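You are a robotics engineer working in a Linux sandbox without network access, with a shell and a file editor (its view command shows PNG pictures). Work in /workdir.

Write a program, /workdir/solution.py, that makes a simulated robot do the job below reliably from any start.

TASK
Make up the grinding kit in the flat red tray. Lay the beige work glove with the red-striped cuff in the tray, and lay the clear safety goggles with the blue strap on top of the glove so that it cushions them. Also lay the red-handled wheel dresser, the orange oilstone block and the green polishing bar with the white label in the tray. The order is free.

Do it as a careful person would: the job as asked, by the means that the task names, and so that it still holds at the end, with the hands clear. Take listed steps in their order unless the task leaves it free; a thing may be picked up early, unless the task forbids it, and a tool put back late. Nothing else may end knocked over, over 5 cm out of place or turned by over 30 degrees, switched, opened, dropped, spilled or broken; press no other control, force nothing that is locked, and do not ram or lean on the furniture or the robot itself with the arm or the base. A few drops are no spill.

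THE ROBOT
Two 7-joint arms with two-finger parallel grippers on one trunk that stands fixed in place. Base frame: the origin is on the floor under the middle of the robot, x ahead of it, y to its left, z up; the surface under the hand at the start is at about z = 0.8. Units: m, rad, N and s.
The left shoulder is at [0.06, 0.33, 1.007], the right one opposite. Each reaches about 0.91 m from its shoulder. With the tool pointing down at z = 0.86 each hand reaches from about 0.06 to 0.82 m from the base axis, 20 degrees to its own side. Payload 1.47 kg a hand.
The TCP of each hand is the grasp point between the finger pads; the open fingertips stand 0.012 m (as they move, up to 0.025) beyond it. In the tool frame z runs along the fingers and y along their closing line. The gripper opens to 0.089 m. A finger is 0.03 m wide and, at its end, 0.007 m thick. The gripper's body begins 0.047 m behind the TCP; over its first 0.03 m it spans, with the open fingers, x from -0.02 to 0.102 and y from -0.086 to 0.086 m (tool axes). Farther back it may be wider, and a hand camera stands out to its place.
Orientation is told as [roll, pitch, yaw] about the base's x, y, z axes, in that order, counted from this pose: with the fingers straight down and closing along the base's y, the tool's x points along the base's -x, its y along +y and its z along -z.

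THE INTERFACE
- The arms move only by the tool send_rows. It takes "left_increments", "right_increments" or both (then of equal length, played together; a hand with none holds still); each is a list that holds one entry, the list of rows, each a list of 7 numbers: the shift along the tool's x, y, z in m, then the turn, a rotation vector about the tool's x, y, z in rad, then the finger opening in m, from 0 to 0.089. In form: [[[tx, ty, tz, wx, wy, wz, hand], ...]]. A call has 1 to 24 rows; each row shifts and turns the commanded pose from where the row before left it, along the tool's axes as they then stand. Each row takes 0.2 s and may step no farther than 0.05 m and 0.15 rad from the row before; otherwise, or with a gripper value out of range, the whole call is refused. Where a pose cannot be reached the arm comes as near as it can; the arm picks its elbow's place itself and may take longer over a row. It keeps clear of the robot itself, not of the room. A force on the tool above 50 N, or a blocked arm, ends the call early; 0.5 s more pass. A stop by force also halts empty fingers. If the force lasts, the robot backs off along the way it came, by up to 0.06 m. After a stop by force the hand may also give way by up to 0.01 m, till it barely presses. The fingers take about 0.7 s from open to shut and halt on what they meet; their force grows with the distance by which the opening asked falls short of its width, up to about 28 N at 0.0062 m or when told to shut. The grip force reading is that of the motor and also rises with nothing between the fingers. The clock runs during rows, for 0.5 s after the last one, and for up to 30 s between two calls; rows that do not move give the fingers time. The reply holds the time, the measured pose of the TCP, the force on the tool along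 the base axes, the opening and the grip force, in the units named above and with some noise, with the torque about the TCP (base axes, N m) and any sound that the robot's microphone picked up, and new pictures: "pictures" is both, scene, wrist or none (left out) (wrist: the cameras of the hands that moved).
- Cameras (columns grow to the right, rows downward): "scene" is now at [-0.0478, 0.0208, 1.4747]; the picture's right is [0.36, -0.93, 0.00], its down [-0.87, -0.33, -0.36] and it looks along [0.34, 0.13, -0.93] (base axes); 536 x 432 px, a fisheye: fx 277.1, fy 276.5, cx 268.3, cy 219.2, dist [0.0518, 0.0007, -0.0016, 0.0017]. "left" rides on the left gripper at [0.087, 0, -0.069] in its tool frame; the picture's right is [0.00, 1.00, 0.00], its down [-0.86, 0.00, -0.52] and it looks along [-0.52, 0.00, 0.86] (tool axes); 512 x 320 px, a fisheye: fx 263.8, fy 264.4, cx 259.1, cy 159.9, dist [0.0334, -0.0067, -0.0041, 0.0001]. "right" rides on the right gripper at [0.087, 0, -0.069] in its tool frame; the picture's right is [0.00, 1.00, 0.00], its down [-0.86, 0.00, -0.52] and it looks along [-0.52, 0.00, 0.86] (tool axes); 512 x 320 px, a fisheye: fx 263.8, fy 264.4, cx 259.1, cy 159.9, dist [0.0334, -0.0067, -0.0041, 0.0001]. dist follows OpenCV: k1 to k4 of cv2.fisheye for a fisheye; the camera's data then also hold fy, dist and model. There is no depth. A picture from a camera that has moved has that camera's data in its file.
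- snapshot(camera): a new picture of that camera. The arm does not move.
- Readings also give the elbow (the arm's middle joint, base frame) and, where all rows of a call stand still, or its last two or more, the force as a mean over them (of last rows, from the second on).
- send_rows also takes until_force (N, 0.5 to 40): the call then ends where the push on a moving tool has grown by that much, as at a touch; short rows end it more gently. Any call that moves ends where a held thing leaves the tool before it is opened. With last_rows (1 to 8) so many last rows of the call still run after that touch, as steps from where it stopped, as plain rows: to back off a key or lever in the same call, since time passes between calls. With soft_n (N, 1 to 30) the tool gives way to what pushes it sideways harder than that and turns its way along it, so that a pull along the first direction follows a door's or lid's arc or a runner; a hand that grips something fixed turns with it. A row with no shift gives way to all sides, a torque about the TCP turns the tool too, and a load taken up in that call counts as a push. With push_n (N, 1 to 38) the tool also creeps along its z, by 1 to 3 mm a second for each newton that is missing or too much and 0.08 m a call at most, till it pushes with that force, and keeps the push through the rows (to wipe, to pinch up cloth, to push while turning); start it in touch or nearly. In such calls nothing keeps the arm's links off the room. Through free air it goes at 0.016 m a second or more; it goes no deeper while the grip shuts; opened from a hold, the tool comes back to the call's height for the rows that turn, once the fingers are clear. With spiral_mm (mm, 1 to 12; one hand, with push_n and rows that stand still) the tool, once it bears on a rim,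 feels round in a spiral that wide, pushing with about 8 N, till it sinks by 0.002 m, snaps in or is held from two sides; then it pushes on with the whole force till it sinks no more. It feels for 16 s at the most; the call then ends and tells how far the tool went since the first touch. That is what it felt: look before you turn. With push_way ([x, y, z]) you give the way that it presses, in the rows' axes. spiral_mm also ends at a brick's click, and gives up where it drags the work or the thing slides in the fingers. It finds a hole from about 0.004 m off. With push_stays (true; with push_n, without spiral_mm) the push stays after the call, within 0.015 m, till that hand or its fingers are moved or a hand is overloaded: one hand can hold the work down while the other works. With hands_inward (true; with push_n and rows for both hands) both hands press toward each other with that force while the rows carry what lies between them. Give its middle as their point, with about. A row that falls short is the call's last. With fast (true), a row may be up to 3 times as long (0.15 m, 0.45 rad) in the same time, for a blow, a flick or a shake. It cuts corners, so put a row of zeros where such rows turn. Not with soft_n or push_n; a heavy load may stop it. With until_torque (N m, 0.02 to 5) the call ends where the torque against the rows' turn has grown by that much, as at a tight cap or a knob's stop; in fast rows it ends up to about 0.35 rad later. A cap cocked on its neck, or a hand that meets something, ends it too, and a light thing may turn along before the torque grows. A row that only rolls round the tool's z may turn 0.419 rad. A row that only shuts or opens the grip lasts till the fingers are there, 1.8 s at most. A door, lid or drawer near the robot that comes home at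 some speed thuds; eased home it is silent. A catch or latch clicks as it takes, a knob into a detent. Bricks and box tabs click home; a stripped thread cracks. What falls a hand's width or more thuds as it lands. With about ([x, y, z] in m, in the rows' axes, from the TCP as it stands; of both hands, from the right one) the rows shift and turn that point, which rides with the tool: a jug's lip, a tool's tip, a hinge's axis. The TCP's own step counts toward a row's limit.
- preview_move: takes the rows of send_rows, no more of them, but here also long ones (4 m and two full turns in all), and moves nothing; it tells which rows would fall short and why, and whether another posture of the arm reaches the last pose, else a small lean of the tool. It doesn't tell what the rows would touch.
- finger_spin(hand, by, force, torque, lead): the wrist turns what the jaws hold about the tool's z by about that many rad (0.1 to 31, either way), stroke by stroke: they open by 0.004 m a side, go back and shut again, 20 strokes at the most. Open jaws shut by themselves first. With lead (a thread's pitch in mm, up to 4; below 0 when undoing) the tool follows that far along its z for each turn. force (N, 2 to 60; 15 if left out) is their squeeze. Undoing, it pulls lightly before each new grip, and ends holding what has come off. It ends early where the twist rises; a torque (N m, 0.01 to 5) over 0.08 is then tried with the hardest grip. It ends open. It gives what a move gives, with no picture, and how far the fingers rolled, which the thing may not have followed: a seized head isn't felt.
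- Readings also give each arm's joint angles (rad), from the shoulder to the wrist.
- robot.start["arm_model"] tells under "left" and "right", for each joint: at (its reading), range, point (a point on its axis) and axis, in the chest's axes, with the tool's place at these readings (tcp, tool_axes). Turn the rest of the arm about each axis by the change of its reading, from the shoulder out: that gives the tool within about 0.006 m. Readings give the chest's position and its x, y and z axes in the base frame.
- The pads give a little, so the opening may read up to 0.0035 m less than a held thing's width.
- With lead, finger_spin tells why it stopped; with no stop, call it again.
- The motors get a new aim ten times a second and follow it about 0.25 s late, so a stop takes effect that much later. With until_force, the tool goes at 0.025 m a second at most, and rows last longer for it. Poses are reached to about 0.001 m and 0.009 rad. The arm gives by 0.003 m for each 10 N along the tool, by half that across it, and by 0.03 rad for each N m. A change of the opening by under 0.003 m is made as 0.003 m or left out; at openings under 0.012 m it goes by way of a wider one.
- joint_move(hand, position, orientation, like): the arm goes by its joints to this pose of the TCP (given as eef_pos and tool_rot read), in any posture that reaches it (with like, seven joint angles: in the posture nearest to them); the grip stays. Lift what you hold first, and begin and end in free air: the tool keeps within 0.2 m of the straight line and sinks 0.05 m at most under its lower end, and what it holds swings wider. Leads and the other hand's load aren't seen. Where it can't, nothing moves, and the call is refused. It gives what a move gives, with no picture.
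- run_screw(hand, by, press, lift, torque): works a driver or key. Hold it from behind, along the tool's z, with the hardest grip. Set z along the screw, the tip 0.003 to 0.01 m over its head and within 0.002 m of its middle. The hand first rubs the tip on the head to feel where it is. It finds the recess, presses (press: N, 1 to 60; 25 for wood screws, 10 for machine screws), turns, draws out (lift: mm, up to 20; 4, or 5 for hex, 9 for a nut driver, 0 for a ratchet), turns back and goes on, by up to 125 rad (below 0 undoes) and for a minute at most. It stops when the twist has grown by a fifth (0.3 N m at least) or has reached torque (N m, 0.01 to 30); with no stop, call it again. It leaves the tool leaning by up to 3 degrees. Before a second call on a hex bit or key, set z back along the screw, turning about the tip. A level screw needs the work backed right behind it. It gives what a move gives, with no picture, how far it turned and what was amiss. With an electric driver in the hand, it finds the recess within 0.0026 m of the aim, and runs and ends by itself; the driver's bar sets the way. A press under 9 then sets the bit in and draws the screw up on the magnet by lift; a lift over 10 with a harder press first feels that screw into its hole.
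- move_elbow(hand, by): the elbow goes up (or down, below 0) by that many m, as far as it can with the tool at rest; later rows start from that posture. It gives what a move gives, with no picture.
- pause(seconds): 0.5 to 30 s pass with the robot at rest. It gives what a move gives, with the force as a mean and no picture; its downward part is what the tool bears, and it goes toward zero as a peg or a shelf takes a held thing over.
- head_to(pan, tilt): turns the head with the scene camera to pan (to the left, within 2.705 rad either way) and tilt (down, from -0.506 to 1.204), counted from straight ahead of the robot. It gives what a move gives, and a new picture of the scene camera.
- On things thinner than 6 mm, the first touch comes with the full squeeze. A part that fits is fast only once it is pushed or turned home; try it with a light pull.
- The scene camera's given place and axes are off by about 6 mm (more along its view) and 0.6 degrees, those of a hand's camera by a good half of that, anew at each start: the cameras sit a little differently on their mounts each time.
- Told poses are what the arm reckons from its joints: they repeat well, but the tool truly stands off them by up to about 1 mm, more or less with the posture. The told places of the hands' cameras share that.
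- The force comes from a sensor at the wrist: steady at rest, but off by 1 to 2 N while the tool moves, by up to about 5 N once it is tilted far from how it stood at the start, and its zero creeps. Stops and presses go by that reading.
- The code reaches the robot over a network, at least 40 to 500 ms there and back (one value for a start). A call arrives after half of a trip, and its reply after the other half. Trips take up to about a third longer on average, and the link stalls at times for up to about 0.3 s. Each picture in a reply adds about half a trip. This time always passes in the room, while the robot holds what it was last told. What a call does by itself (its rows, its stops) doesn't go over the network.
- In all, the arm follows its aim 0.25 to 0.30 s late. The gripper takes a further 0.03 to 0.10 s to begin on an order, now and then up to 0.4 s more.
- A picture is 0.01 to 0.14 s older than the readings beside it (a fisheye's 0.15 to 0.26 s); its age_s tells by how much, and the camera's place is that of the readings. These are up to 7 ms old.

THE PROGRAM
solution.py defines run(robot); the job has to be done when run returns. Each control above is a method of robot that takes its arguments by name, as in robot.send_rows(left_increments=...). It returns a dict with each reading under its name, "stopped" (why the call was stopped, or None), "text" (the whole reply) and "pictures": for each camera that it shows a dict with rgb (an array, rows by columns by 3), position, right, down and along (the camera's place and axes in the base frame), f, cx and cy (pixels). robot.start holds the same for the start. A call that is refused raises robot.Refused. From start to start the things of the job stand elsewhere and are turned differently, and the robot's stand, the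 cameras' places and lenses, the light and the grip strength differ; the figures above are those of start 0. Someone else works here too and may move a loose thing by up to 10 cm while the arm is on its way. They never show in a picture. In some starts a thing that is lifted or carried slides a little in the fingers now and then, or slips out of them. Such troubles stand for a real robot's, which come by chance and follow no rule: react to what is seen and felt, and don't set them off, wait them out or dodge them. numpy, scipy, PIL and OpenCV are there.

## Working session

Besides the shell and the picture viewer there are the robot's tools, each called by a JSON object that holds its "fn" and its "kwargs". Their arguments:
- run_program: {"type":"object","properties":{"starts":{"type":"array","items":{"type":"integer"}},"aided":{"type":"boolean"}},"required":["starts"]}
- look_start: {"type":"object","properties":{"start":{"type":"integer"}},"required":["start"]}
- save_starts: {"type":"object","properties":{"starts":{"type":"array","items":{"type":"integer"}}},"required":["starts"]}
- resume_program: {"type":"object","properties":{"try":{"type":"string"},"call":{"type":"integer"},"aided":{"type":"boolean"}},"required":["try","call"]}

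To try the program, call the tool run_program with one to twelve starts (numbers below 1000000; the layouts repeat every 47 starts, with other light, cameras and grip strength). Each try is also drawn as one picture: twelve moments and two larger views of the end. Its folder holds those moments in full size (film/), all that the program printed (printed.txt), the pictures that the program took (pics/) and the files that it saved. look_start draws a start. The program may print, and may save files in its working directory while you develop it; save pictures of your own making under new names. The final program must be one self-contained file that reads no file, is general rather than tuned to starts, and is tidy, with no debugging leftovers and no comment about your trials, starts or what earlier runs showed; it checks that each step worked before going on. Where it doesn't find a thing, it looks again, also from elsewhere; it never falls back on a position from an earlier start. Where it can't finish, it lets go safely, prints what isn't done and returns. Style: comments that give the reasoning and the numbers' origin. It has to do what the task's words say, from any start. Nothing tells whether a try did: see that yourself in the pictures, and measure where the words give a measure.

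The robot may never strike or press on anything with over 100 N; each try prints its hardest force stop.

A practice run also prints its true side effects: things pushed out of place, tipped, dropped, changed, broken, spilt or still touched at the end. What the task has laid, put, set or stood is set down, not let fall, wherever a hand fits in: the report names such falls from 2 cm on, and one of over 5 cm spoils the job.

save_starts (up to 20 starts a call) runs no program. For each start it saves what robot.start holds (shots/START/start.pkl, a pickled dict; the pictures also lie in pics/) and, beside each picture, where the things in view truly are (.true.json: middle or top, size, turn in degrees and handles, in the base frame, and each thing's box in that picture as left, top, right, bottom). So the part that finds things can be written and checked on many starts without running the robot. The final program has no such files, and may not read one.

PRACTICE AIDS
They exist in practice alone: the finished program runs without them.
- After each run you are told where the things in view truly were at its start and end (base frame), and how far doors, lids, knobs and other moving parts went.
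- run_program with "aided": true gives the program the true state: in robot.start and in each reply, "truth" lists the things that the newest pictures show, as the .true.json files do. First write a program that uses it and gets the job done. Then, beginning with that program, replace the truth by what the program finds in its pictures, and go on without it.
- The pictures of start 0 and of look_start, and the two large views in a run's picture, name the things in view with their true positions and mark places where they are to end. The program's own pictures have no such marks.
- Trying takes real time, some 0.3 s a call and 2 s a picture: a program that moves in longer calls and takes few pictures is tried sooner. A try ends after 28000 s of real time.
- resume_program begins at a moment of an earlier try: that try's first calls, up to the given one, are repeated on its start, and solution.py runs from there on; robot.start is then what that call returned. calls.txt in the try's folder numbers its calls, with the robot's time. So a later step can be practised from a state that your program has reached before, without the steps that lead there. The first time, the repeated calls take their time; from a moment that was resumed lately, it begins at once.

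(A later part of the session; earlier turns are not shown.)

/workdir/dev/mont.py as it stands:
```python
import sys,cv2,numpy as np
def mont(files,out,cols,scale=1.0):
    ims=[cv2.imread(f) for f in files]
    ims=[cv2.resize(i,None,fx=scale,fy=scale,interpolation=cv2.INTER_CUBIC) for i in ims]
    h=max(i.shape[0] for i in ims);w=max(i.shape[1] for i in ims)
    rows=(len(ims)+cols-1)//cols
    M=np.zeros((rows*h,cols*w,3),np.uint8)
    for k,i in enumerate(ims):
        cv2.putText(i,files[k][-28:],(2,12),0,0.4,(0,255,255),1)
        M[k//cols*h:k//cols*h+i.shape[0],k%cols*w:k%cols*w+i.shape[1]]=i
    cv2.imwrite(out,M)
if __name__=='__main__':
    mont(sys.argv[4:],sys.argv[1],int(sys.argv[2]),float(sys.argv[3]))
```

View /workdir/dev/v/a.png

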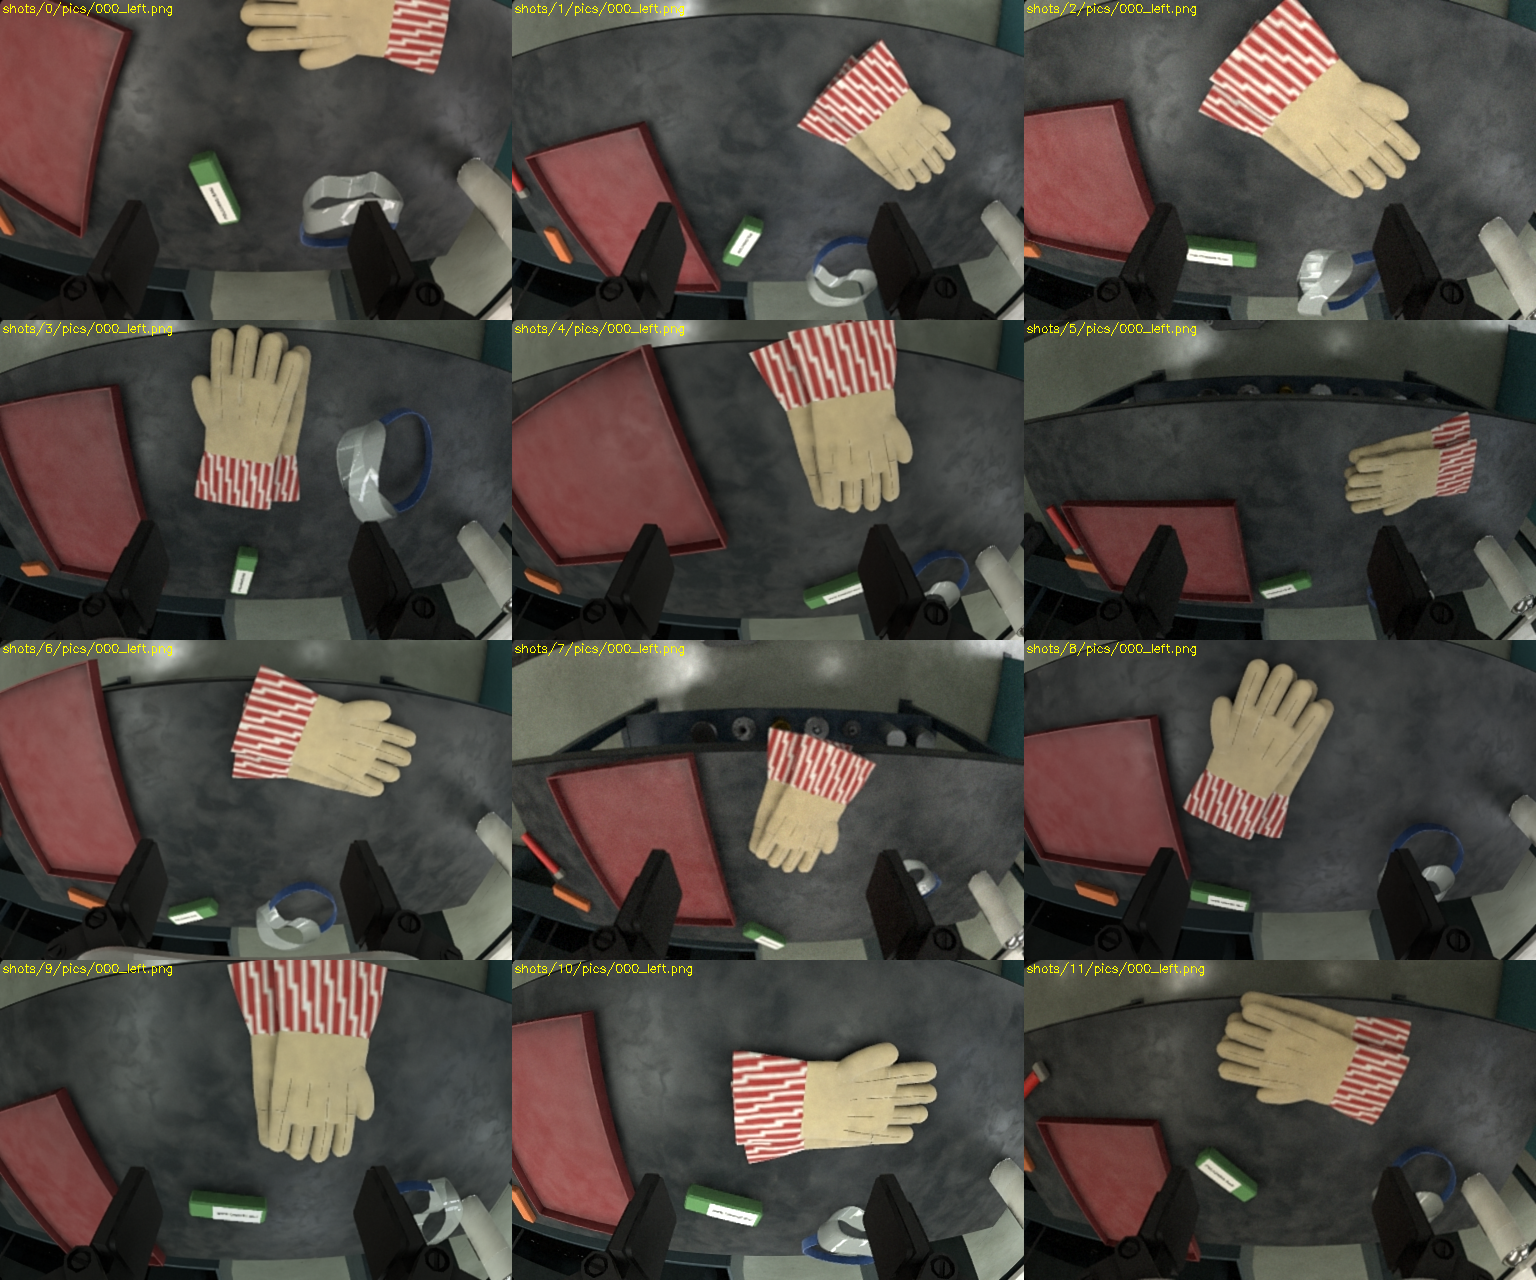

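View /workdir/dev/v/b.png

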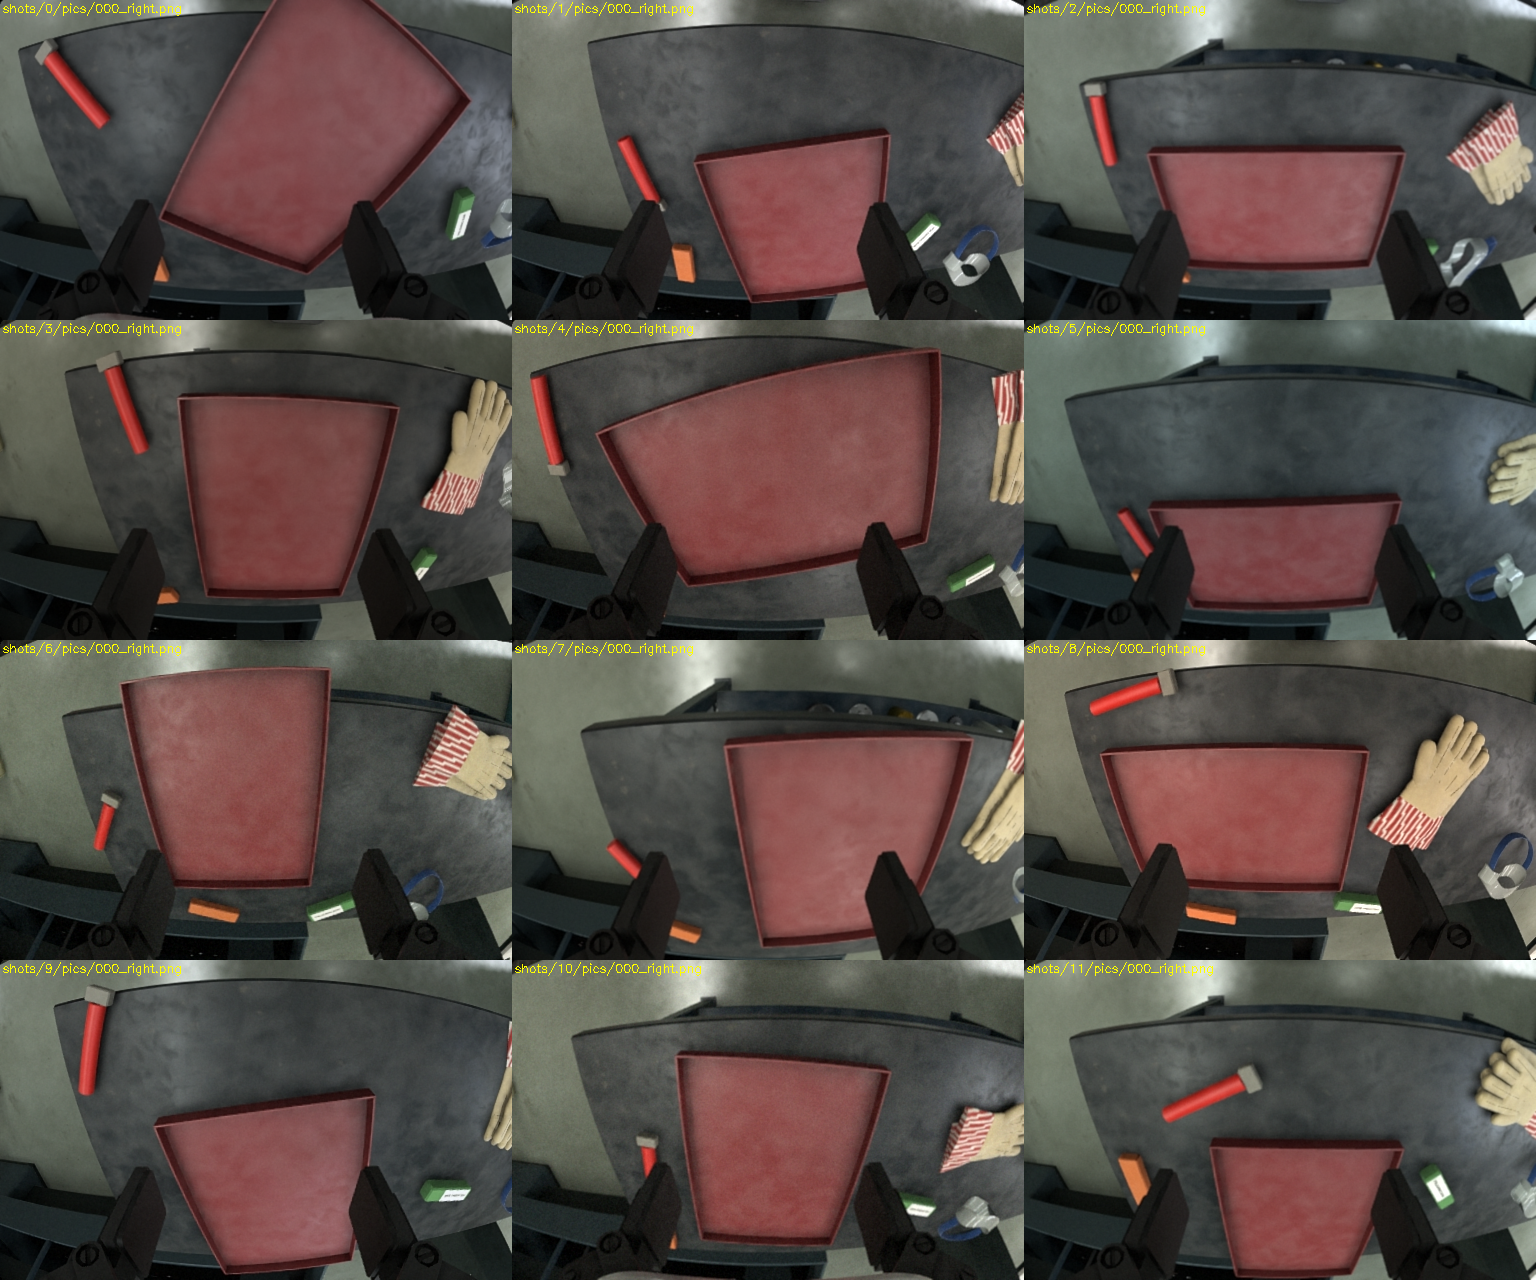

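```bash
cd /workdir; cat > dev/base.py <<'E'
import numpy as np, cv2, pickle, time
from scipy.spatial.transform import Rotation as Rot
np.set_printoptions(precision=4,suppress=True,linewidth=160)
DOWN=np.diag([-1.,1.,-1.])
def from_rpy(r): return Rot.from_euler('xyz',r).as_matrix()@DOWN
def to_rpy(R): return Rot.from_matrix(R@DOWN).as_euler('xyz')
def Rz(a): return Rot.from_rotvec([0,0,a]).as_matrix()
def Rv(v): return Rot.from_rotvec(v).as_matrix()
class B:
    def __init__(s,robot):
        s.r=robot; s.s=robot.start; s.w={h:robot.start[h+'_width'] for h in('left','right')}; s.n=0
        s.truth={t['name']:t for t in robot.start.get('truth',[])} if isinstance(robot.start.get('truth'),list) else {}
    def up(s,o):
        s.s={**s.s,**o}
        for t in (o.get('truth') or []): s.truth[t['name']]=t
        return o
    def pose(s,h): return np.array(s.s[h+'_eef_pos']),from_rpy(s.s[h+'_tool_rot'])
    def show(s,h,tag=''):
        o=s.s
        print(tag,'t',o['clock'],'p',o[h+'_eef_pos'],'r',o[h+'_tool_rot'],'F',o[h+'_force'],'T',o[h+'_wrist_torque'],'w',o[h+'_width'],'g',o[h+'_grasp_force'],'q',o[h+'_joint angles'],'STOP' ,o['stopped'])
    def go(s,h,p=None,R=None,w=None,step=0.04,turn=0.14,**kw):
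        p0,R0=s.pose(h)
        p=p0 if p is None else np.array(p,float); R=R0 if R is None else R
        if w is not None: s.w[h]=w
        rv=Rot.from_matrix(R0.T@R).as_rotvec()
        n=int(max(1,np.ceil(np.linalg.norm(p-p0)/step),np.ceil(np.linalg.norm(rv)/turn)))
        rows=[[*map(float,(R0@Rv(rv*k/n)).T@(p-p0)/n),*map(float,rv/n),float(min(s.w[h],0.089))] for k in range(n)]
        for i in range(0,n,24):
            o=s.up(s.r.send_rows(**{h+'_increments':[rows[i:i+24]]},**kw))
            if o['stopped']: break
        return o
    def grip(s,h,w,n=1,**kw):
        s.w[h]=w
        return s.up(s.r.send_rows(**{h+'_increments':[[[0,0,0,0,0,0,w]]*n]},**kw))
    def jm(s,h,p,R,like=None):
        kw={} if like is None else {'like':list(map(float,like))}
        return s.up(s.r.joint_move(hand=h,position=list(map(float,p)),orientation=list(map(float,to_rpy(R))),**kw))
    def snap(s,c,tag=''):
        o=s.up(s.r.snapshot(camera=c)); s.n+=1
        pickle.dump(o,open(f'snap_{s.n:03d}_{c}_{tag}.pkl','wb'))
        return o
E
cat > dev/e1.py <<'E'
def run(robot):
    b=B(robot); h='left'
    print(robot.start.get('truth'))
    g=b.truth['work gloves']; c=np.array(g['centre']); yaw=np.radians(g['yaw'])
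    o=b.go(h,[c[0]-0.02,c[1],1.0],DOWN); b.show(h,'over'); print(o['text'])
    b.snap(h,'glove')
    b.grip(h,0.0); b.show(h,'shut')
    ax=np.array([np.cos(yaw),np.sin(yaw),0]); ay=np.array([-np.sin(yaw),np.cos(yaw),0])
    for u,v in [(0,0),(-0.09,0),(0.09,0),(0.2-0.4,0.0)]:
        p=c+u*ax+v*ay
        b.go(h,[p[0],p[1],0.875],DOWN); b.show(h,f'above {u} {v}')
        o=b.go(h,[p[0],p[1],0.815],DOWN,step=0.004,until_force=3); b.show(h,'touch3'); print(o['text'])
        b.snap(h,'touch')
        o=b.go(h,[p[0],p[1],0.815],DOWN,step=0.002,until_force=12); b.show(h,'touch15')
        b.snap(h,'touch')
        b.go(h,[p[0],p[1],0.875],DOWN); b.show(h,'up')
    b.go(h,[c[0],c[1],1.0],DOWN,w=0.089)
    g=b.truth['safety goggles']; c=np.array(g['centre'])
    b.go(h,[c[0]-0.05,c[1],0.97],DOWN); b.show(h,'gog'); b.snap(h,'gog')
    for a in (-0.8,-1.6,-2.4,-3.2,-4.0,-4.8):
        R=Rz(a)@DOWN
        b.go(h,c*[1,1,0]+[0,0,0.96]+0.03*R[:,0],R); b.show(h,'gog'); b.snap(h,'gog')
E
cat dev/base.py dev/e1.py > solution.py
```

```text
(no output)
```

{"fn": "run_program", "kwargs": {"starts": [3], "aided": true}}

```text
start 3: the program ran to its end; ended at 60 s after 42 calls; force stops 0; side effects: none; picture: runs/002_start3/film.png
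truly, at the start (base frame, m): work gloves middle [0.417, 0.233, 0.813], turned 174.0 degrees; tray top [0.568, -0.107, 0.802], turned -1.0 degrees; safety goggles middle [0.477, 0.438, 0.837], turned 23.0 degrees; wheel dresser middle [0.362, -0.338, 0.812], turned -168.0 degrees; oilstone middle [0.814, -0.398, 0.81], turned 107.0 degrees; polishing bar middle [0.721, 0.214, 0.815], turned 168.0 degrees; red tray middle [0.568, -0.107, 0.812], turned -1.0 degrees
truly, at the end (base frame, m): work gloves middle [0.417, 0.232, 0.813], turned 174.0 degrees; tray top [0.568, -0.107, 0.802], turned -1.0 degrees; safety goggles middle [0.477, 0.438, 0.837], turned 23.0 degrees; wheel dresser middle [0.362, -0.338, 0.812], turned -168.0 degrees; oilstone middle [0.814, -0.398, 0.81], turned 107.0 degrees; polishing bar middle [0.721, 0.214, 0.815], turned 168.0 degrees; red tray middle [0.568, -0.107, 0.812], turned -1.0 degrees; spindle oil aerosol can middle [0.654, 0.72, 0.92], turned 60.0 degrees
0.202, 0.86, -3.063]
left_elbow: [0.2328, 0.257, 1.2381]
right_eef_pos: [0.3637, -0.1455, 1.0898]
right_tool_rot: [0.0, 0.0, 0.0]
right_force: [0.0, 0.0, -0.1]
right_wrist_torque: [-0.01, 0.01, 0.01]
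right_width: 0.0888
right_grasp_force: 0.0
right_joint angles: [1.025, -0.45, -0.368, 2.087, -0.157, 1.478, -2.436]
right_elbow: [0.0332, -0.4111, 1.292]
left joints allow a turn about the tool's z of: [0.0, -6.283]
chest position: [-0.0, -0.0001, 1.0071]
chest axes: [[1.0, 0.0, 0.0], [0.0, 1.0, 0.0], [0.0, 0.0, 1.0]]
head pan, tilt: [0.339, 0.852]
stopped in row 15 (left hand): the force on the tool changed by as much as was asked; the commanded pose now lies on the row's line, as far along as the tool got
touch15 t 36.7 p [0.616, 0.2112, 0.8248] r [0.0, 0.0, 0.0] F [-0.1, 0.4, 0.3] T [-0.03, 0.0, 0.01] w 0.0 g 22.5 q [0.482, 0.515, -0.309, 1.799, 0.199, 0.86, -3.061] STOP stopped in row 5 (left hand): the force on the tool changed by as much as was asked; the commanded pose now lies on the row's line, as far along as the tool got
up t 38.5 p [0.6157, 0.2121, 0.8743] r [0.0, 0.0, 0.002] F [-0.1, 0.5, -0.2] T [-0.07, -0.01, 0.0] w 0.0 g 22.9 q [0.482, 0.436, -0.316, 1.761, 0.159, 0.969, -3.037] STOP None
gog t 42.9 p [0.428, 0.4379, 0.9714] r [0.002, 0.004, -0.003] F [-0.1, 0.1, 0.2] T [-0.02, -0.01, 0.0] w 0.0888 g 0.1 q [0.775, -0.508, -0.923, 2.304, -0.433, 1.201, -3.061] STOP None
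gog t 45.6 p [0.4504, 0.4543, 0.961] r [-0.002, -0.001, -0.665] F [0.1, 0.6, -0.1] T [-0.08, 0.01, 0.01] w 0.0888 g 0.0 q [2.012, -2.023, -0.627, 2.108, -1.574, 2.585, -3.061] STOP None
gog t 47.3 p [0.4495, 0.4533, 0.9622] r [0.002, 0.0, -0.663] F [0.2, 0.1, -0.1] T [-0.03, 0.04, 0.0] w 0.0888 g 0.0 q [2.012, -2.019, -0.628, 2.11, -1.569, 2.583, -3.054] STOP None
gog t 48.9 p [0.4495, 0.4534, 0.9622] r [0.002, 0.0, -0.663] F [0.3, 0.1, -0.1] T [-0.02, 0.05, 0.01] w 0.0888 g 0.1 q [2.012, -2.019, -0.628, 2.11, -1.569, 2.583, -3.054] STOP None
gog t 50.5 p [0.4495, 0.4534, 0.9622] r [0.002, 0.0, -0.663] F [0.3, 0.1, -0.2] T [-0.02, 0.06, 0.01] w 0.0888 g 0.0 q [2.012, -2.019, -0.628, 2.11, -1.569, 2.583, -3.054] STOP None
gog t 56.3 p [0.4971, 0.4154, 0.9602] r [0.002, -0.007, 2.278] F [-0.3, 0.2, 0.0] T [-0.03, -0.05, 0.0] w 0.0888 g 0.1 q [1.775, -1.527, -1.066, 2.011, -1.297, 2.009, -0.148] STOP None
gog t 58.9 p [0.474, 0.4085, 0.96] r [-0.003, 0.003, 1.48] F [0.0, 0.4, -0.2] T [-0.05, 0.0, 0.01] w 0.0888 g 0.0 q [1.768, -1.625, -0.998, 2.094, -1.311, 2.086, -0.888] STOP None
```

```bash
cd /workdir; ls -R runs | head -80; grep -v '^right\|^chest\|^head' runs/002_start3/printed.txt | cut -c1-330; cat runs/002_start3/calls.txt | head -20
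```

```text
runs:
002_start3

runs/002_start3:
calls.txt
film
film.png
pics
printed.txt
snap_001_left_glove.pkl
snap_002_left_touch.pkl
snap_003_left_touch.pkl
snap_004_left_touch.pkl
snap_005_left_touch.pkl
snap_006_left_touch.pkl
snap_007_left_touch.pkl
snap_008_left_touch.pkl
snap_009_left_touch.pkl
snap_010_left_gog.pkl
snap_011_left_gog.pkl
snap_012_left_gog.pkl
snap_013_left_gog.pkl
snap_014_left_gog.pkl
snap_015_left_gog.pkl
snap_016_left_gog.pkl
solution.py

runs/002_start3/film:
00_0s.png
01_5s.png
02_10s.png
03_16s.png
04_21s.png
05_27s.png
06_27s.png
07_34s.png
08_41s.png
09_46s.png
10_56s.png
11_60s.png

runs/002_start3/pics:
000_left.json
000_left.png
000_right.json
000_right.png
000_scene.json
000_scene.png
002_left.json
002_left.png
007_left.json
007_left.png
009_left.json
009_left.png
015_left.json
015_left.png
017_left.json
017_left.png
022_left.json
022_left.png
024_left.json
024_left.png
030_left.json
030_left.png
032_left.json
032_left.png
037_left.json
037_left.png
039_left.json
039_left.png
042_left.json
042_left.png
044_left.json
044_left.png
046_left.json
046_left.png
049_left.json
049_left.png
051_left.json
051_left.png
[{'name': 'work gloves', 'centre': [0.417, 0.233, 0.813], 'size': [0.27, 0.161, 0.026], 'yaw': 174.0, 'tilt': 0, 'foot_top_z': [0.8, 0.826]}, {'name': 'tray', 'top': [0.568, -0.107, 0.802], 'size': [0.408, 0.288], 'yaw': -1.0}, {'name': 'safety goggles', 'centre': [0.477, 0.438, 0.837], 'size': [0.164, 0.159, 0.076], 'yaw': 23.0
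over t 1.1 p [0.3976, 0.2328, 1.0] r [0.002, 0.002, 0.0] F [0.3, 0.2, -0.4] T [-0.04, 0.05, 0.01] w 0.0888 g 0.1 q [1.126, -0.574, -0.696, 2.339, -0.374, 1.286, -2.517] STOP None
clock: 1.1
left_eef_pos: [0.3976, 0.2328, 1.0]
left_tool_rot: [0.002, 0.002, 0.0]
left_force: [0.3, 0.2, -0.4]
left_wrist_torque: [-0.04, 0.05, 0.01]
left_width: 0.0888
left_grasp_force: 0.1
left_joint angles: [1.126, -0.574, -0.696, 2.339, -0.374, 1.286, -2.517]
left_elbow: [0.036, 0.458, 1.275]
left joints allow a turn about the tool's z of: [1.396, -6.283]
shut t 3.4 p [0.3975, 0.2328, 1.0004] r [0.0, 0.0, 0.0] F [0.3, 0.1, -0.2] T [-0.01, 0.03, 0.01] w 0.0 g 22.8 q [1.124, -0.578, -0.696, 2.34, -0.374, 1.285, -2.517] STOP None
above 0 0 t 5.1 p [0.4166, 0.2337, 0.8749] r [0.002, 0.002, 0.002] F [0.2, 0.4, -0.4] T [-0.05, 0.03, 0.01] w 0.0 g 22.7 q [1.215, -0.328, -0.942, 2.524, -0.356, 0.85, -2.601] STOP None
touch3 t 7.5 p [0.4172, 0.234, 0.8506] r [0.0, 0.0, 0.0] F [-0.3, 0.2, 0.4] T [0.03, 0.0, 0.0] w 0.0 g 23.0 q [1.246, -0.253, -0.993, 2.557, -0.314, 0.75, -2.639] STOP stopped in row 8 (left hand): the force on the tool changed by as much as was asked; the commanded pose now lies on the row's line, as far along as the tool got
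clock: 7.5
left_eef_pos: [0.4172, 0.234, 0.8506]
left_tool_rot: [0.0, 0.0, 0.0]
left_force: [-0.3, 0.2, 0.4]
left_wrist_torque: [0.03, 0.0, 0.0]
left_width: 0.0
left_grasp_force: 23.0
left_joint angles: [1.246, -0.253, -0.993, 2.557, -0.314, 0.75, -2.639]
left_elbow: [0.0871, 0.3871, 1.2979]
left joints allow a turn about the tool's z of: [0.873, -5.934]
stopped in row 8 (left hand): the force on the tool changed by as much as was asked; the commanded pose now lies on the row's line, as far along as the tool got
touch15 t 9.8 p [0.4172, 0.2333, 0.8507] r [0.0, 0.0, 0.0] F [-0.3, -0.1, -0.1] T [0.02, -0.06, 0.01] w 0.0 g 22.9 q [1.246, -0.251, -0.991, 2.557, -0.311, 0.749, -2.641] STOP stopped in row 4 (left hand): the force on the tool changed by as much as was asked; the commanded pose now lies on the row's line, as far along as the to
up t 11.5 p [0.4162, 0.2327, 0.8743] r [-0.002, -0.002, 0.0] F [0.4, 0.0, -0.1] T [-0.01, 0.05, 0.0] w 0.0 g 22.6 q [1.204, -0.33, -0.932, 2.531, -0.354, 0.843, -2.599] STOP None
above -0.09 0 t 13.0 p [0.5076, 0.2234, 0.8754] r [0.0, 0.003, 0.0] F [0.2, 0.3, -0.3] T [-0.04, 0.01, 0.01] w 0.0 g 22.5 q [1.29, 0.187, -1.08, 2.211, 0.218, 0.857, -3.072] STOP None
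touch3 t 15.5 p [0.5064, 0.2235, 0.8504] r [0.0, 0.002, 0.0] F [0.1, 0.1, 0.3] T [-0.02, 0.04, 0.02] w 0.0 g 22.2 q [1.073, 0.197, -0.853, 2.243, 0.211, 0.78, -3.063] STOP stopped in row 8 (left hand): the force on the tool changed by as much as was asked; the commanded pose now lies on the row's line, as far along as the tool g
clock: 15.5
left_eef_pos: [0.5064, 0.2235, 0.8504]
left_tool_rot: [0.0, 0.002, 0.0]
left_force: [0.1, 0.1, 0.3]
left_wrist_torque: [-0.02, 0.04, 0.02]
left_width: 0.0
left_grasp_force: 22.2
left_joint angles: [1.073, 0.197, -0.853, 2.243, 0.211, 0.78, -3.063]
left_elbow: [0.1379, 0.2689, 1.288]
left joints allow a turn about the tool's z of: [0.0, -6.283]
stopped in row 8 (left hand): the force on the tool changed by as much as was asked; the commanded pose now lies on the row's line, as far along as the tool got
touch15 t 17.8 p [0.5063, 0.2237, 0.8504] r [0.0, 0.002, 0.0] F [-0.4, 0.5, 0.7] T [-0.01, 0.04, 0.01] w 0.0 g 21.5 q [1.068, 0.195, -0.85, 2.243, 0.209, 0.78, -3.061] STOP stopped in row 4 (left hand): the force on the tool changed by as much as was asked; the commanded pose now lies on the row's line, as far along as the tool 
up t 19.5 p [0.5059, 0.2233, 0.8746] r [0.0, 0.0, 0.0] F [0.3, 0.3, 0.3] T [-0.04, 0.04, 0.01] w 0.0 g 22.7 q [1.086, 0.131, -0.866, 2.224, 0.133, 0.838, -3.005] STOP None
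above 0.09 0 t 21.4 p [0.3281, 0.2431, 0.875] r [0.0, -0.005, 0.0] F [-0.2, 0.3, -0.2] T [-0.04, -0.02, 0.01] w 0.0 g 22.6 q [0.915, -0.648, -0.623, 2.801, -0.454, 0.937, -2.468] STOP None
touch3 t 24.0 p [0.3278, 0.2427, 0.8507] r [0.0, 0.0, 0.0] F [-0.3, 0.2, 0.5] T [-0.07, 0.01, 0.0] w 0.0 g 22.0 q [0.923, -0.574, -0.661, 2.833, -0.466, 0.836, -2.473] STOP stopped in row 9 (left hand): the force on the tool changed by as much as was asked; the commanded pose now lies on the row's line, as far along as the tool 
clock: 24.0
left_eef_pos: [0.3278, 0.2427, 0.8507]
left_tool_rot: [0.0, 0.0, 0.0]
left_force: [-0.3, 0.2, 0.5]
left_wrist_torque: [-0.07, 0.01, 0.0]
left_width: 0.0
left_grasp_force: 22.0
left_joint angles: [0.923, -0.574, -0.661, 2.833, -0.466, 0.836, -2.473]
left_elbow: [0.011, 0.448, 1.276]
left joints allow a turn about the tool's z of: [1.047, -6.283]
stopped in row 9 (left hand): the force on the tool changed by as much as was asked; the commanded pose now lies on the row's line, as far along as the tool got
touch15 t 26.3 p [0.3277, 0.2426, 0.8507] r [0.0, 0.0, 0.0] F [-0.9, 0.6, 0.8] T [-0.07, -0.03, 0.0] w 0.0 g 22.0 q [0.922, -0.574, -0.661, 2.833, -0.466, 0.836, -2.473] STOP stopped in row 4 (left hand): the force on the tool changed by as much as was asked; the commanded pose now lies on the row's line, as far along as the too
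up t 27.9 p [0.3268, 0.2427, 0.8745] r [0.0, -0.002, 0.002] F [-0.1, 0.2, -0.1] T [-0.03, -0.01, 0.0] w 0.0 g 23.0 q [0.911, -0.646, -0.62, 2.801, -0.449, 0.939, -2.47] STOP None
above -0.2 0.0 t 30.4 p [0.6159, 0.2115, 0.8744] r [0.0, 0.003, 0.0] F [0.0, 0.0, 0.4] T [0.0, -0.03, 0.01] w 0.0 g 23.0 q [0.539, 0.449, -0.38, 1.752, 0.195, 0.981, -3.06] STOP None
touch3 t 34.3 p [0.6158, 0.211, 0.8248] r [0.0, 0.0, 0.0] F [-0.2, 0.1, 0.4] T [0.01, -0.01, 0.01] w 0.0 g 22.5 q [0.487, 0.515, -0.314, 1.799, 0.202, 0.86, -3.063] STOP stopped in row 15 (left hand): the force on the tool changed by as much as was asked; the commanded pose now lies on the row's line, as far along as the tool go
clock: 34.3
left_eef_pos: [0.6158, 0.211, 0.8248]
left_tool_rot: [0.0, 0.0, 0.0]
left_force: [-0.2, 0.1, 0.4]
left_wrist_torque: [0.01, -0.01, 0.01]
left_width: 0.0
left_grasp_force: 22.5
left_joint angles: [0.487, 0.515, -0.314, 1.799, 0.202, 0.86, -3.063]
left_elbow: [0.2328, 0.257, 1.2381]
left joints allow a turn about the tool's z of: [0.0, -6.283]
stopped in row 15 (left hand): the force on the tool changed by as much as was asked; the commanded pose now lies on the row's line, as far along as the tool got
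touch15 t 36.7 p [0.616, 0.2112, 0.8248] r [0.0, 0.0, 0.0] F [-0.1, 0.4, 0.3] T [-0.03, 0.0, 0.01] w 0.0 g 22.5 q [0.482, 0.515, -0.309, 1.799, 0.199, 0.86, -3.061] STOP stopped in row 5 (left hand): the force on the tool changed by as much as was asked; the commanded pose now lies on the row's line, as far along as the tool got
up t 38.5 p [0.6157, 0.2121, 0.8743] r [0.0, 0.0, 0.002] F [-0.1, 0.5, -0.2] T [-0.07, -0.01, 0.0] w 0.0 g 22.9 q [0.482, 0.436, -0.316, 1.761, 0.159, 0.969, -3.037] STOP None
gog t 42.9 p [0.428, 0.4379, 0.9714] r [0.002, 0.004, -0.003] F [-0.1, 0.1, 0.2] T [-0.02, -0.01, 0.0] w 0.0888 g 0.1 q [0.775, -0.508, -0.923, 2.304, -0.433, 1.201, -3.061] STOP None
gog t 45.6 p [0.4504, 0.4543, 0.961] r [-0.002, -0.001, -0.665] F [0.1, 0.6, -0.1] T [-0.08, 0.01, 0.01] w 0.0888 g 0.0 q [2.012, -2.023, -0.627, 2.108, -1.574, 2.585, -3.061] STOP None
gog t 47.3 p [0.4495, 0.4533, 0.9622] r [0.002, 0.0, -0.663] F [0.2, 0.1, -0.1] T [-0.03, 0.04, 0.0] w 0.0888 g 0.0 q [2.012, -2.019, -0.628, 2.11, -1.569, 2.583, -3.054] STOP None
gog t 48.9 p [0.4495, 0.4534, 0.9622] r [0.002, 0.0, -0.663] F [0.3, 0.1, -0.1] T [-0.02, 0.05, 0.01] w 0.0888 g 0.1 q [2.012, -2.019, -0.628, 2.11, -1.569, 2.583, -3.054] STOP None
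gog t 50.5 p [0.4495, 0.4534, 0.9622] r [0.002, 0.0, -0.663] F [0.3, 0.1, -0.2] T [-0.02, 0.06, 0.01] w 0.0888 g 0.0 q [2.012, -2.019, -0.628, 2.11, -1.569, 2.583, -3.054] STOP None
gog t 56.3 p [0.4971, 0.4154, 0.9602] r [0.002, -0.007, 2.278] F [-0.3, 0.2, 0.0] T [-0.03, -0.05, 0.0] w 0.0888 g 0.1 q [1.775, -1.527, -1.066, 2.011, -1.297, 2.009, -0.148] STOP None
gog t 58.9 p [0.474, 0.4085, 0.96] r [-0.003, 0.003, 1.48] F [0.0, 0.4, -0.2] T [-0.05, 0.0, 0.01] w 0.0888 g 0.0 q [1.768, -1.625, -0.998, 2.094, -1.311, 2.086, -0.888] STOP None
1 1.1 s send_rows
2 1.5 s snapshot
3 3.4 s send_rows
4 5.1 s send_rows
5 7.5 s send_rows
6 7.9 s snapshot
7 9.8 s send_rows
8 10.2 s snapshot
9 11.5 s send_rows
10 13.0 s send_rows
11 15.5 s send_rows
12 15.9 s snapshot
13 17.8 s send_rows
14 18.2 s snapshot
15 19.5 s send_rows
16 21.4 s send_rows
17 24.0 s send_rows
18 24.4 s snapshot
19 26.3 s send_rows
20 26.6 s snapshot
```

View /workdir/runs/002_start3/film.png

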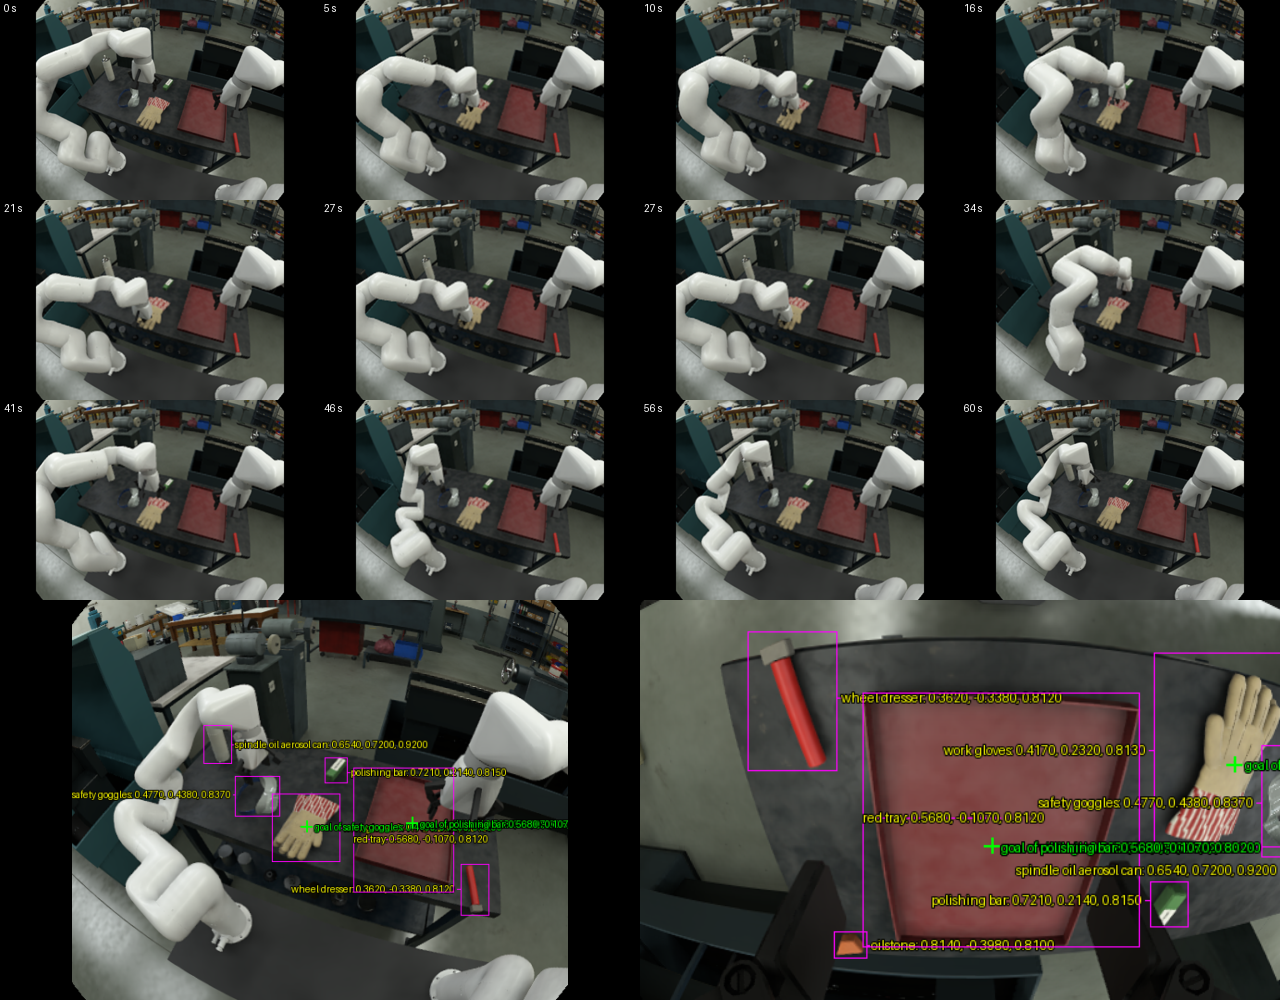

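```bash
cd /workdir; python3 dev/mont.py dev/v/a.png 2 1.6 runs/002_start3/pics/{002,007,015,037,039,049,051}_left.png
```

```text
(no output)
```

View /workdir/dev/v/a.png

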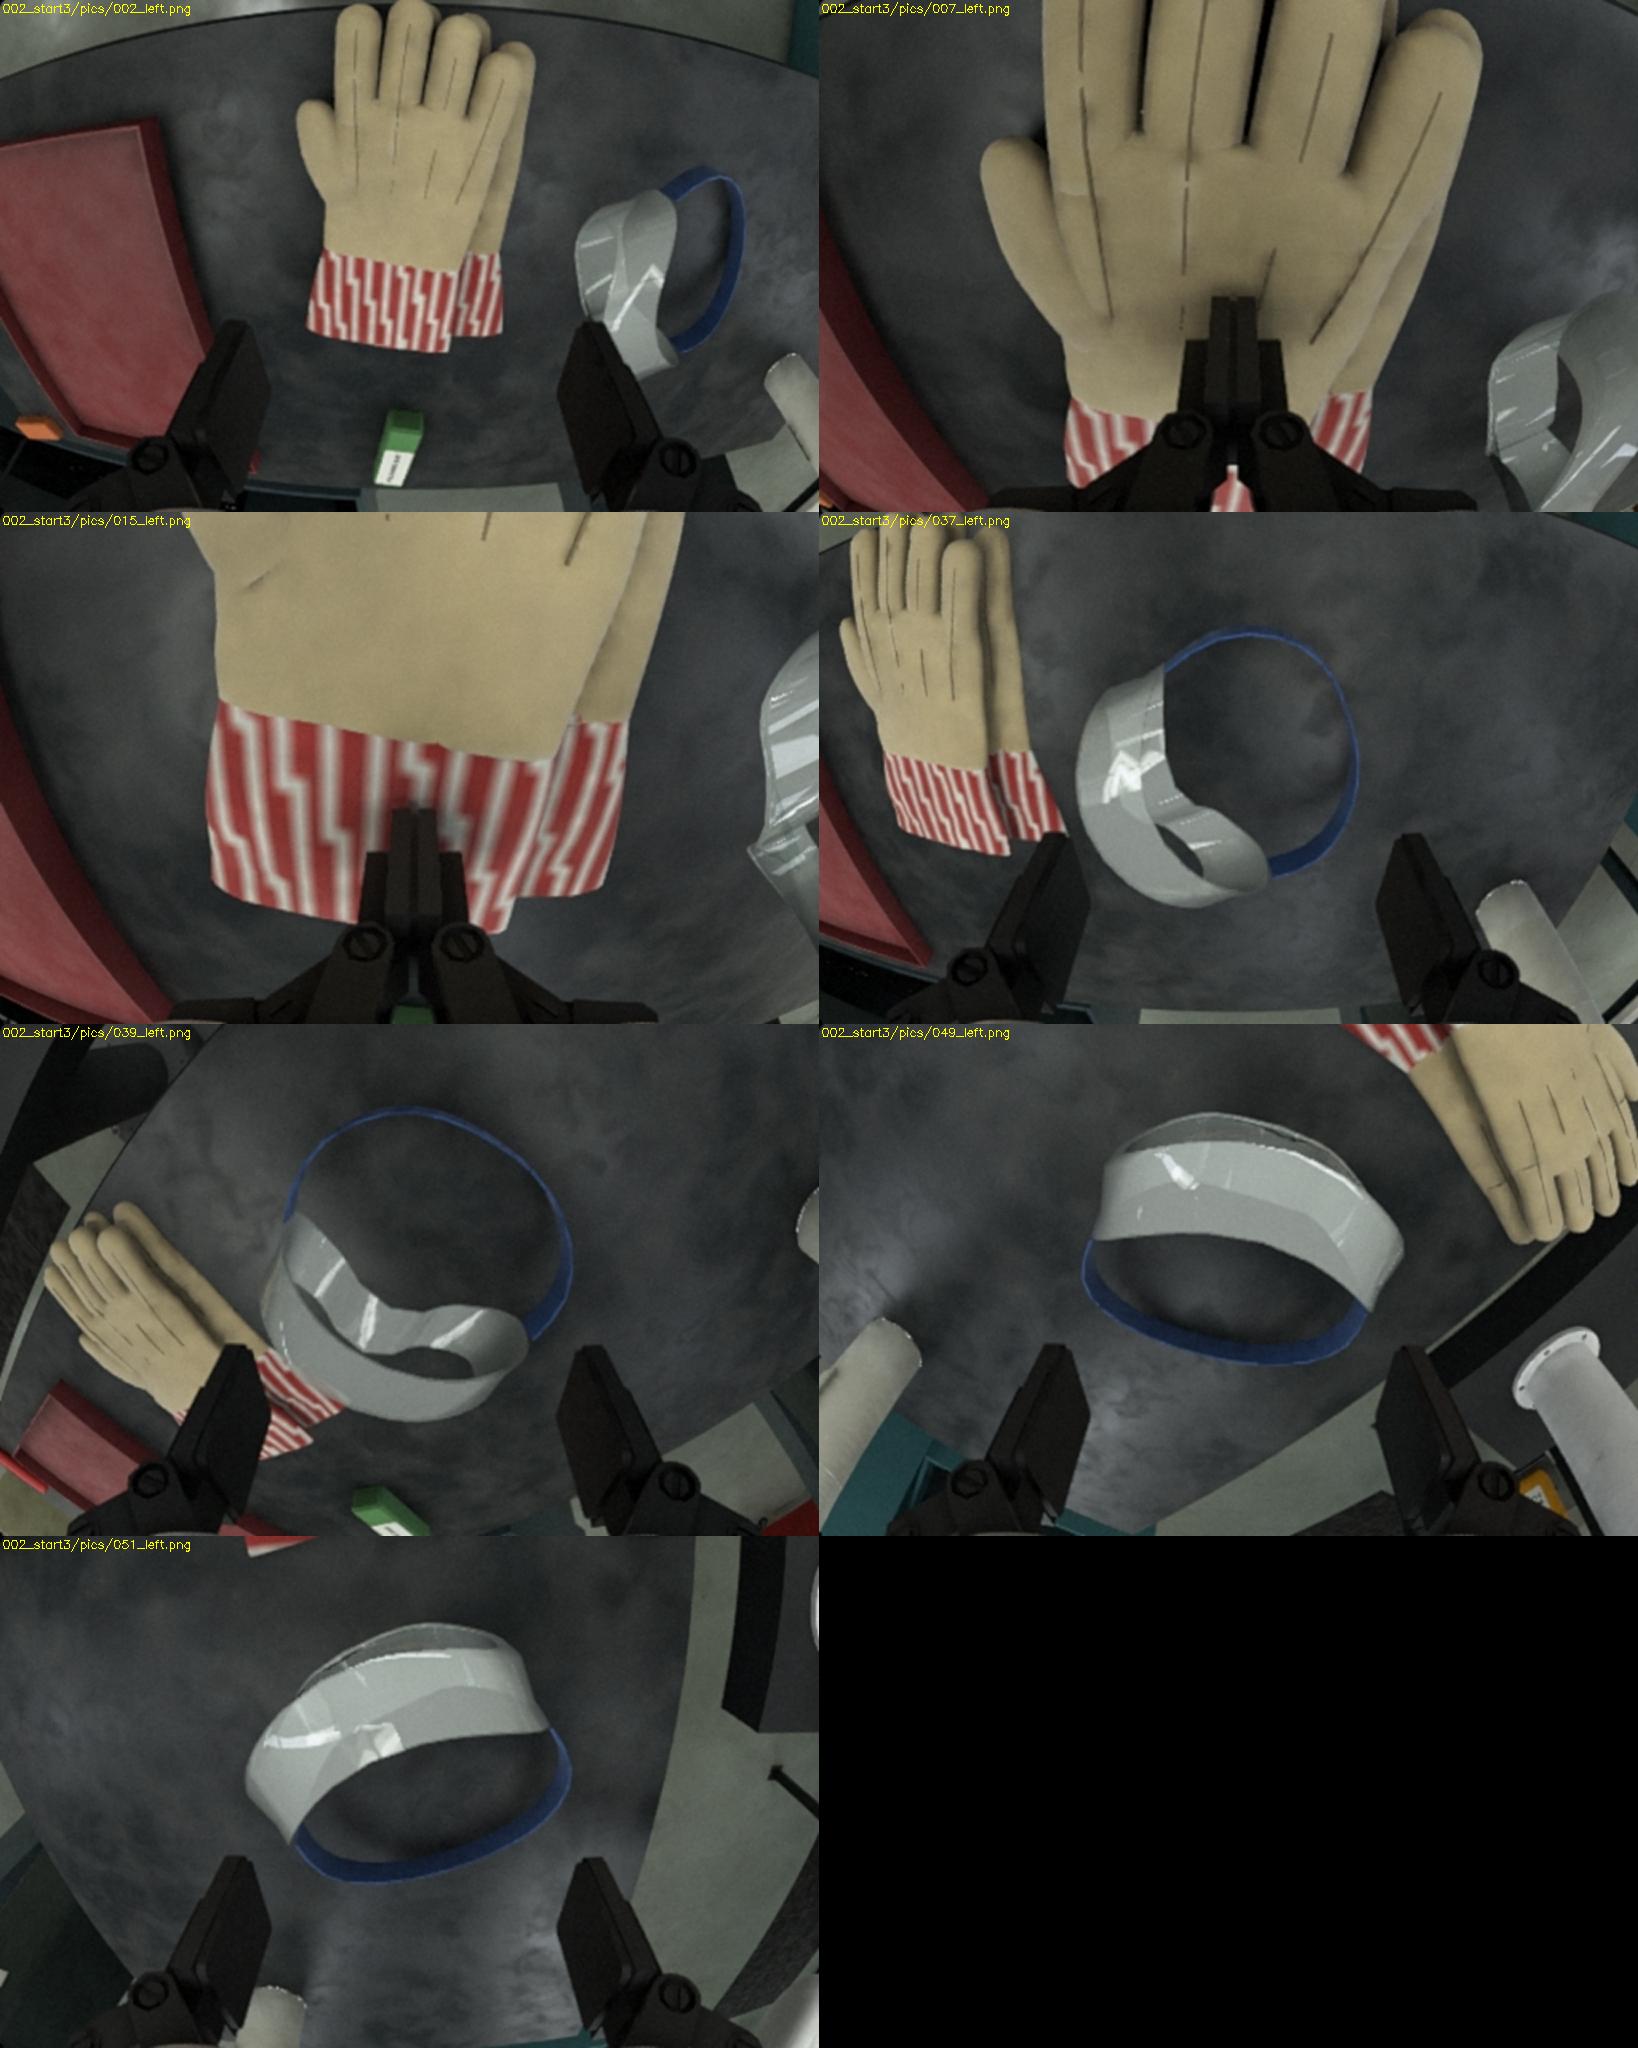

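```bash
cd /workdir; cat > dev/cam.py <<'E'
import numpy as np, cv2, json, pickle
def project(c,P):
    d=np.asarray(P,float)-np.asarray(c['position'])
    x=d@np.asarray(c['right']);y=d@np.asarray(c['down']);z=d@np.asarray(c['along'])
    r=np.hypot(x,y)+1e-12;t=np.arctan2(r,z);k=c['dist'];t2=t*t
    td=t*(1+t2*(k[0]+t2*(k[1]+t2*(k[2]+t2*k[3]))))
    u=c['f']*td*x/r+c['cx'];v=c['fy']*td*y/r+c['cy']
    u=np.where(t<1.4,u,-1e4)
    return np.stack([u,v],-1)
def load(path):
    c=json.load(open(path[:-4]+'.json')); c['rgb']=cv2.imread(path)[:,:,::-1].copy(); return c
def ortho(c,centre,yaw,z,half=(0.16,0.12),res=0.0004):
    u=np.arange(-half[0],half[0],res);v=np.arange(half[1],-half[1],-res)
    U,V=np.meshgrid(u,v)
    P=np.stack([centre[0]+U*np.cos(yaw)-V*np.sin(yaw),centre[1]+U*np.sin(yaw)+V*np.cos(yaw),np.full_like(U,z)],-1)
    uv=project(c,P).astype(np.float32)
    return cv2.remap(c['rgb'],uv[...,0],uv[...,1],cv2.INTER_CUBIC)
def grid(im,half=(0.16,0.12),res=0.0004,step=0.02):
    im=im.copy()
    for x in np.arange(-round(half[0]/step),round(half[0]/step)+1)*step:
        X=int(round((x+half[0])/res)); cv2.line(im,(X,0),(X,im.shape[0]),(0,255,255) if abs(x)>1e-6 else (255,255,0),1); cv2.putText(im,'%d'%round(x*1000),(X+2,12),0,0.35,(255,255,0))
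    for y in np.arange(-round(half[1]/step),round(half[1]/step)+1)*step:
        Y=int(round((half[1]-y)/res)); cv2.line(im,(0,Y),(im.shape[1],Y),(0,255,255) if abs(y)>1e-6 else (255,255,0),1); cv2.putText(im,'%d'%round(y*1000),(2,Y-2),0,0.35,(255,255,0))
    return im
def save(p,im): cv2.imwrite(p,im[:,:,::-1])
E
cd dev; python3 -c "
from cam import *
ims=[]
for p,cc,y in [('../shots/3/pics/000_left.png',(0.417,0.233),174),('../shots/10/pics/000_left.png',(0.539,0.402),94),('../shots/8/pics/000_left.png',(0.475,0.135),156),('../shots/2/pics/000_left.png',(0.503,0.3),50)]:
    o=ortho(load(p),cc,np.radians(y),0.818); ims.append(cv2.addWeighted(o,0.7,grid(o),0.3,0))
save('v/a.png',np.vstack([np.hstack(ims[:2]),np.hstack(ims[2:])]))
"
```

```text
(no output)
```

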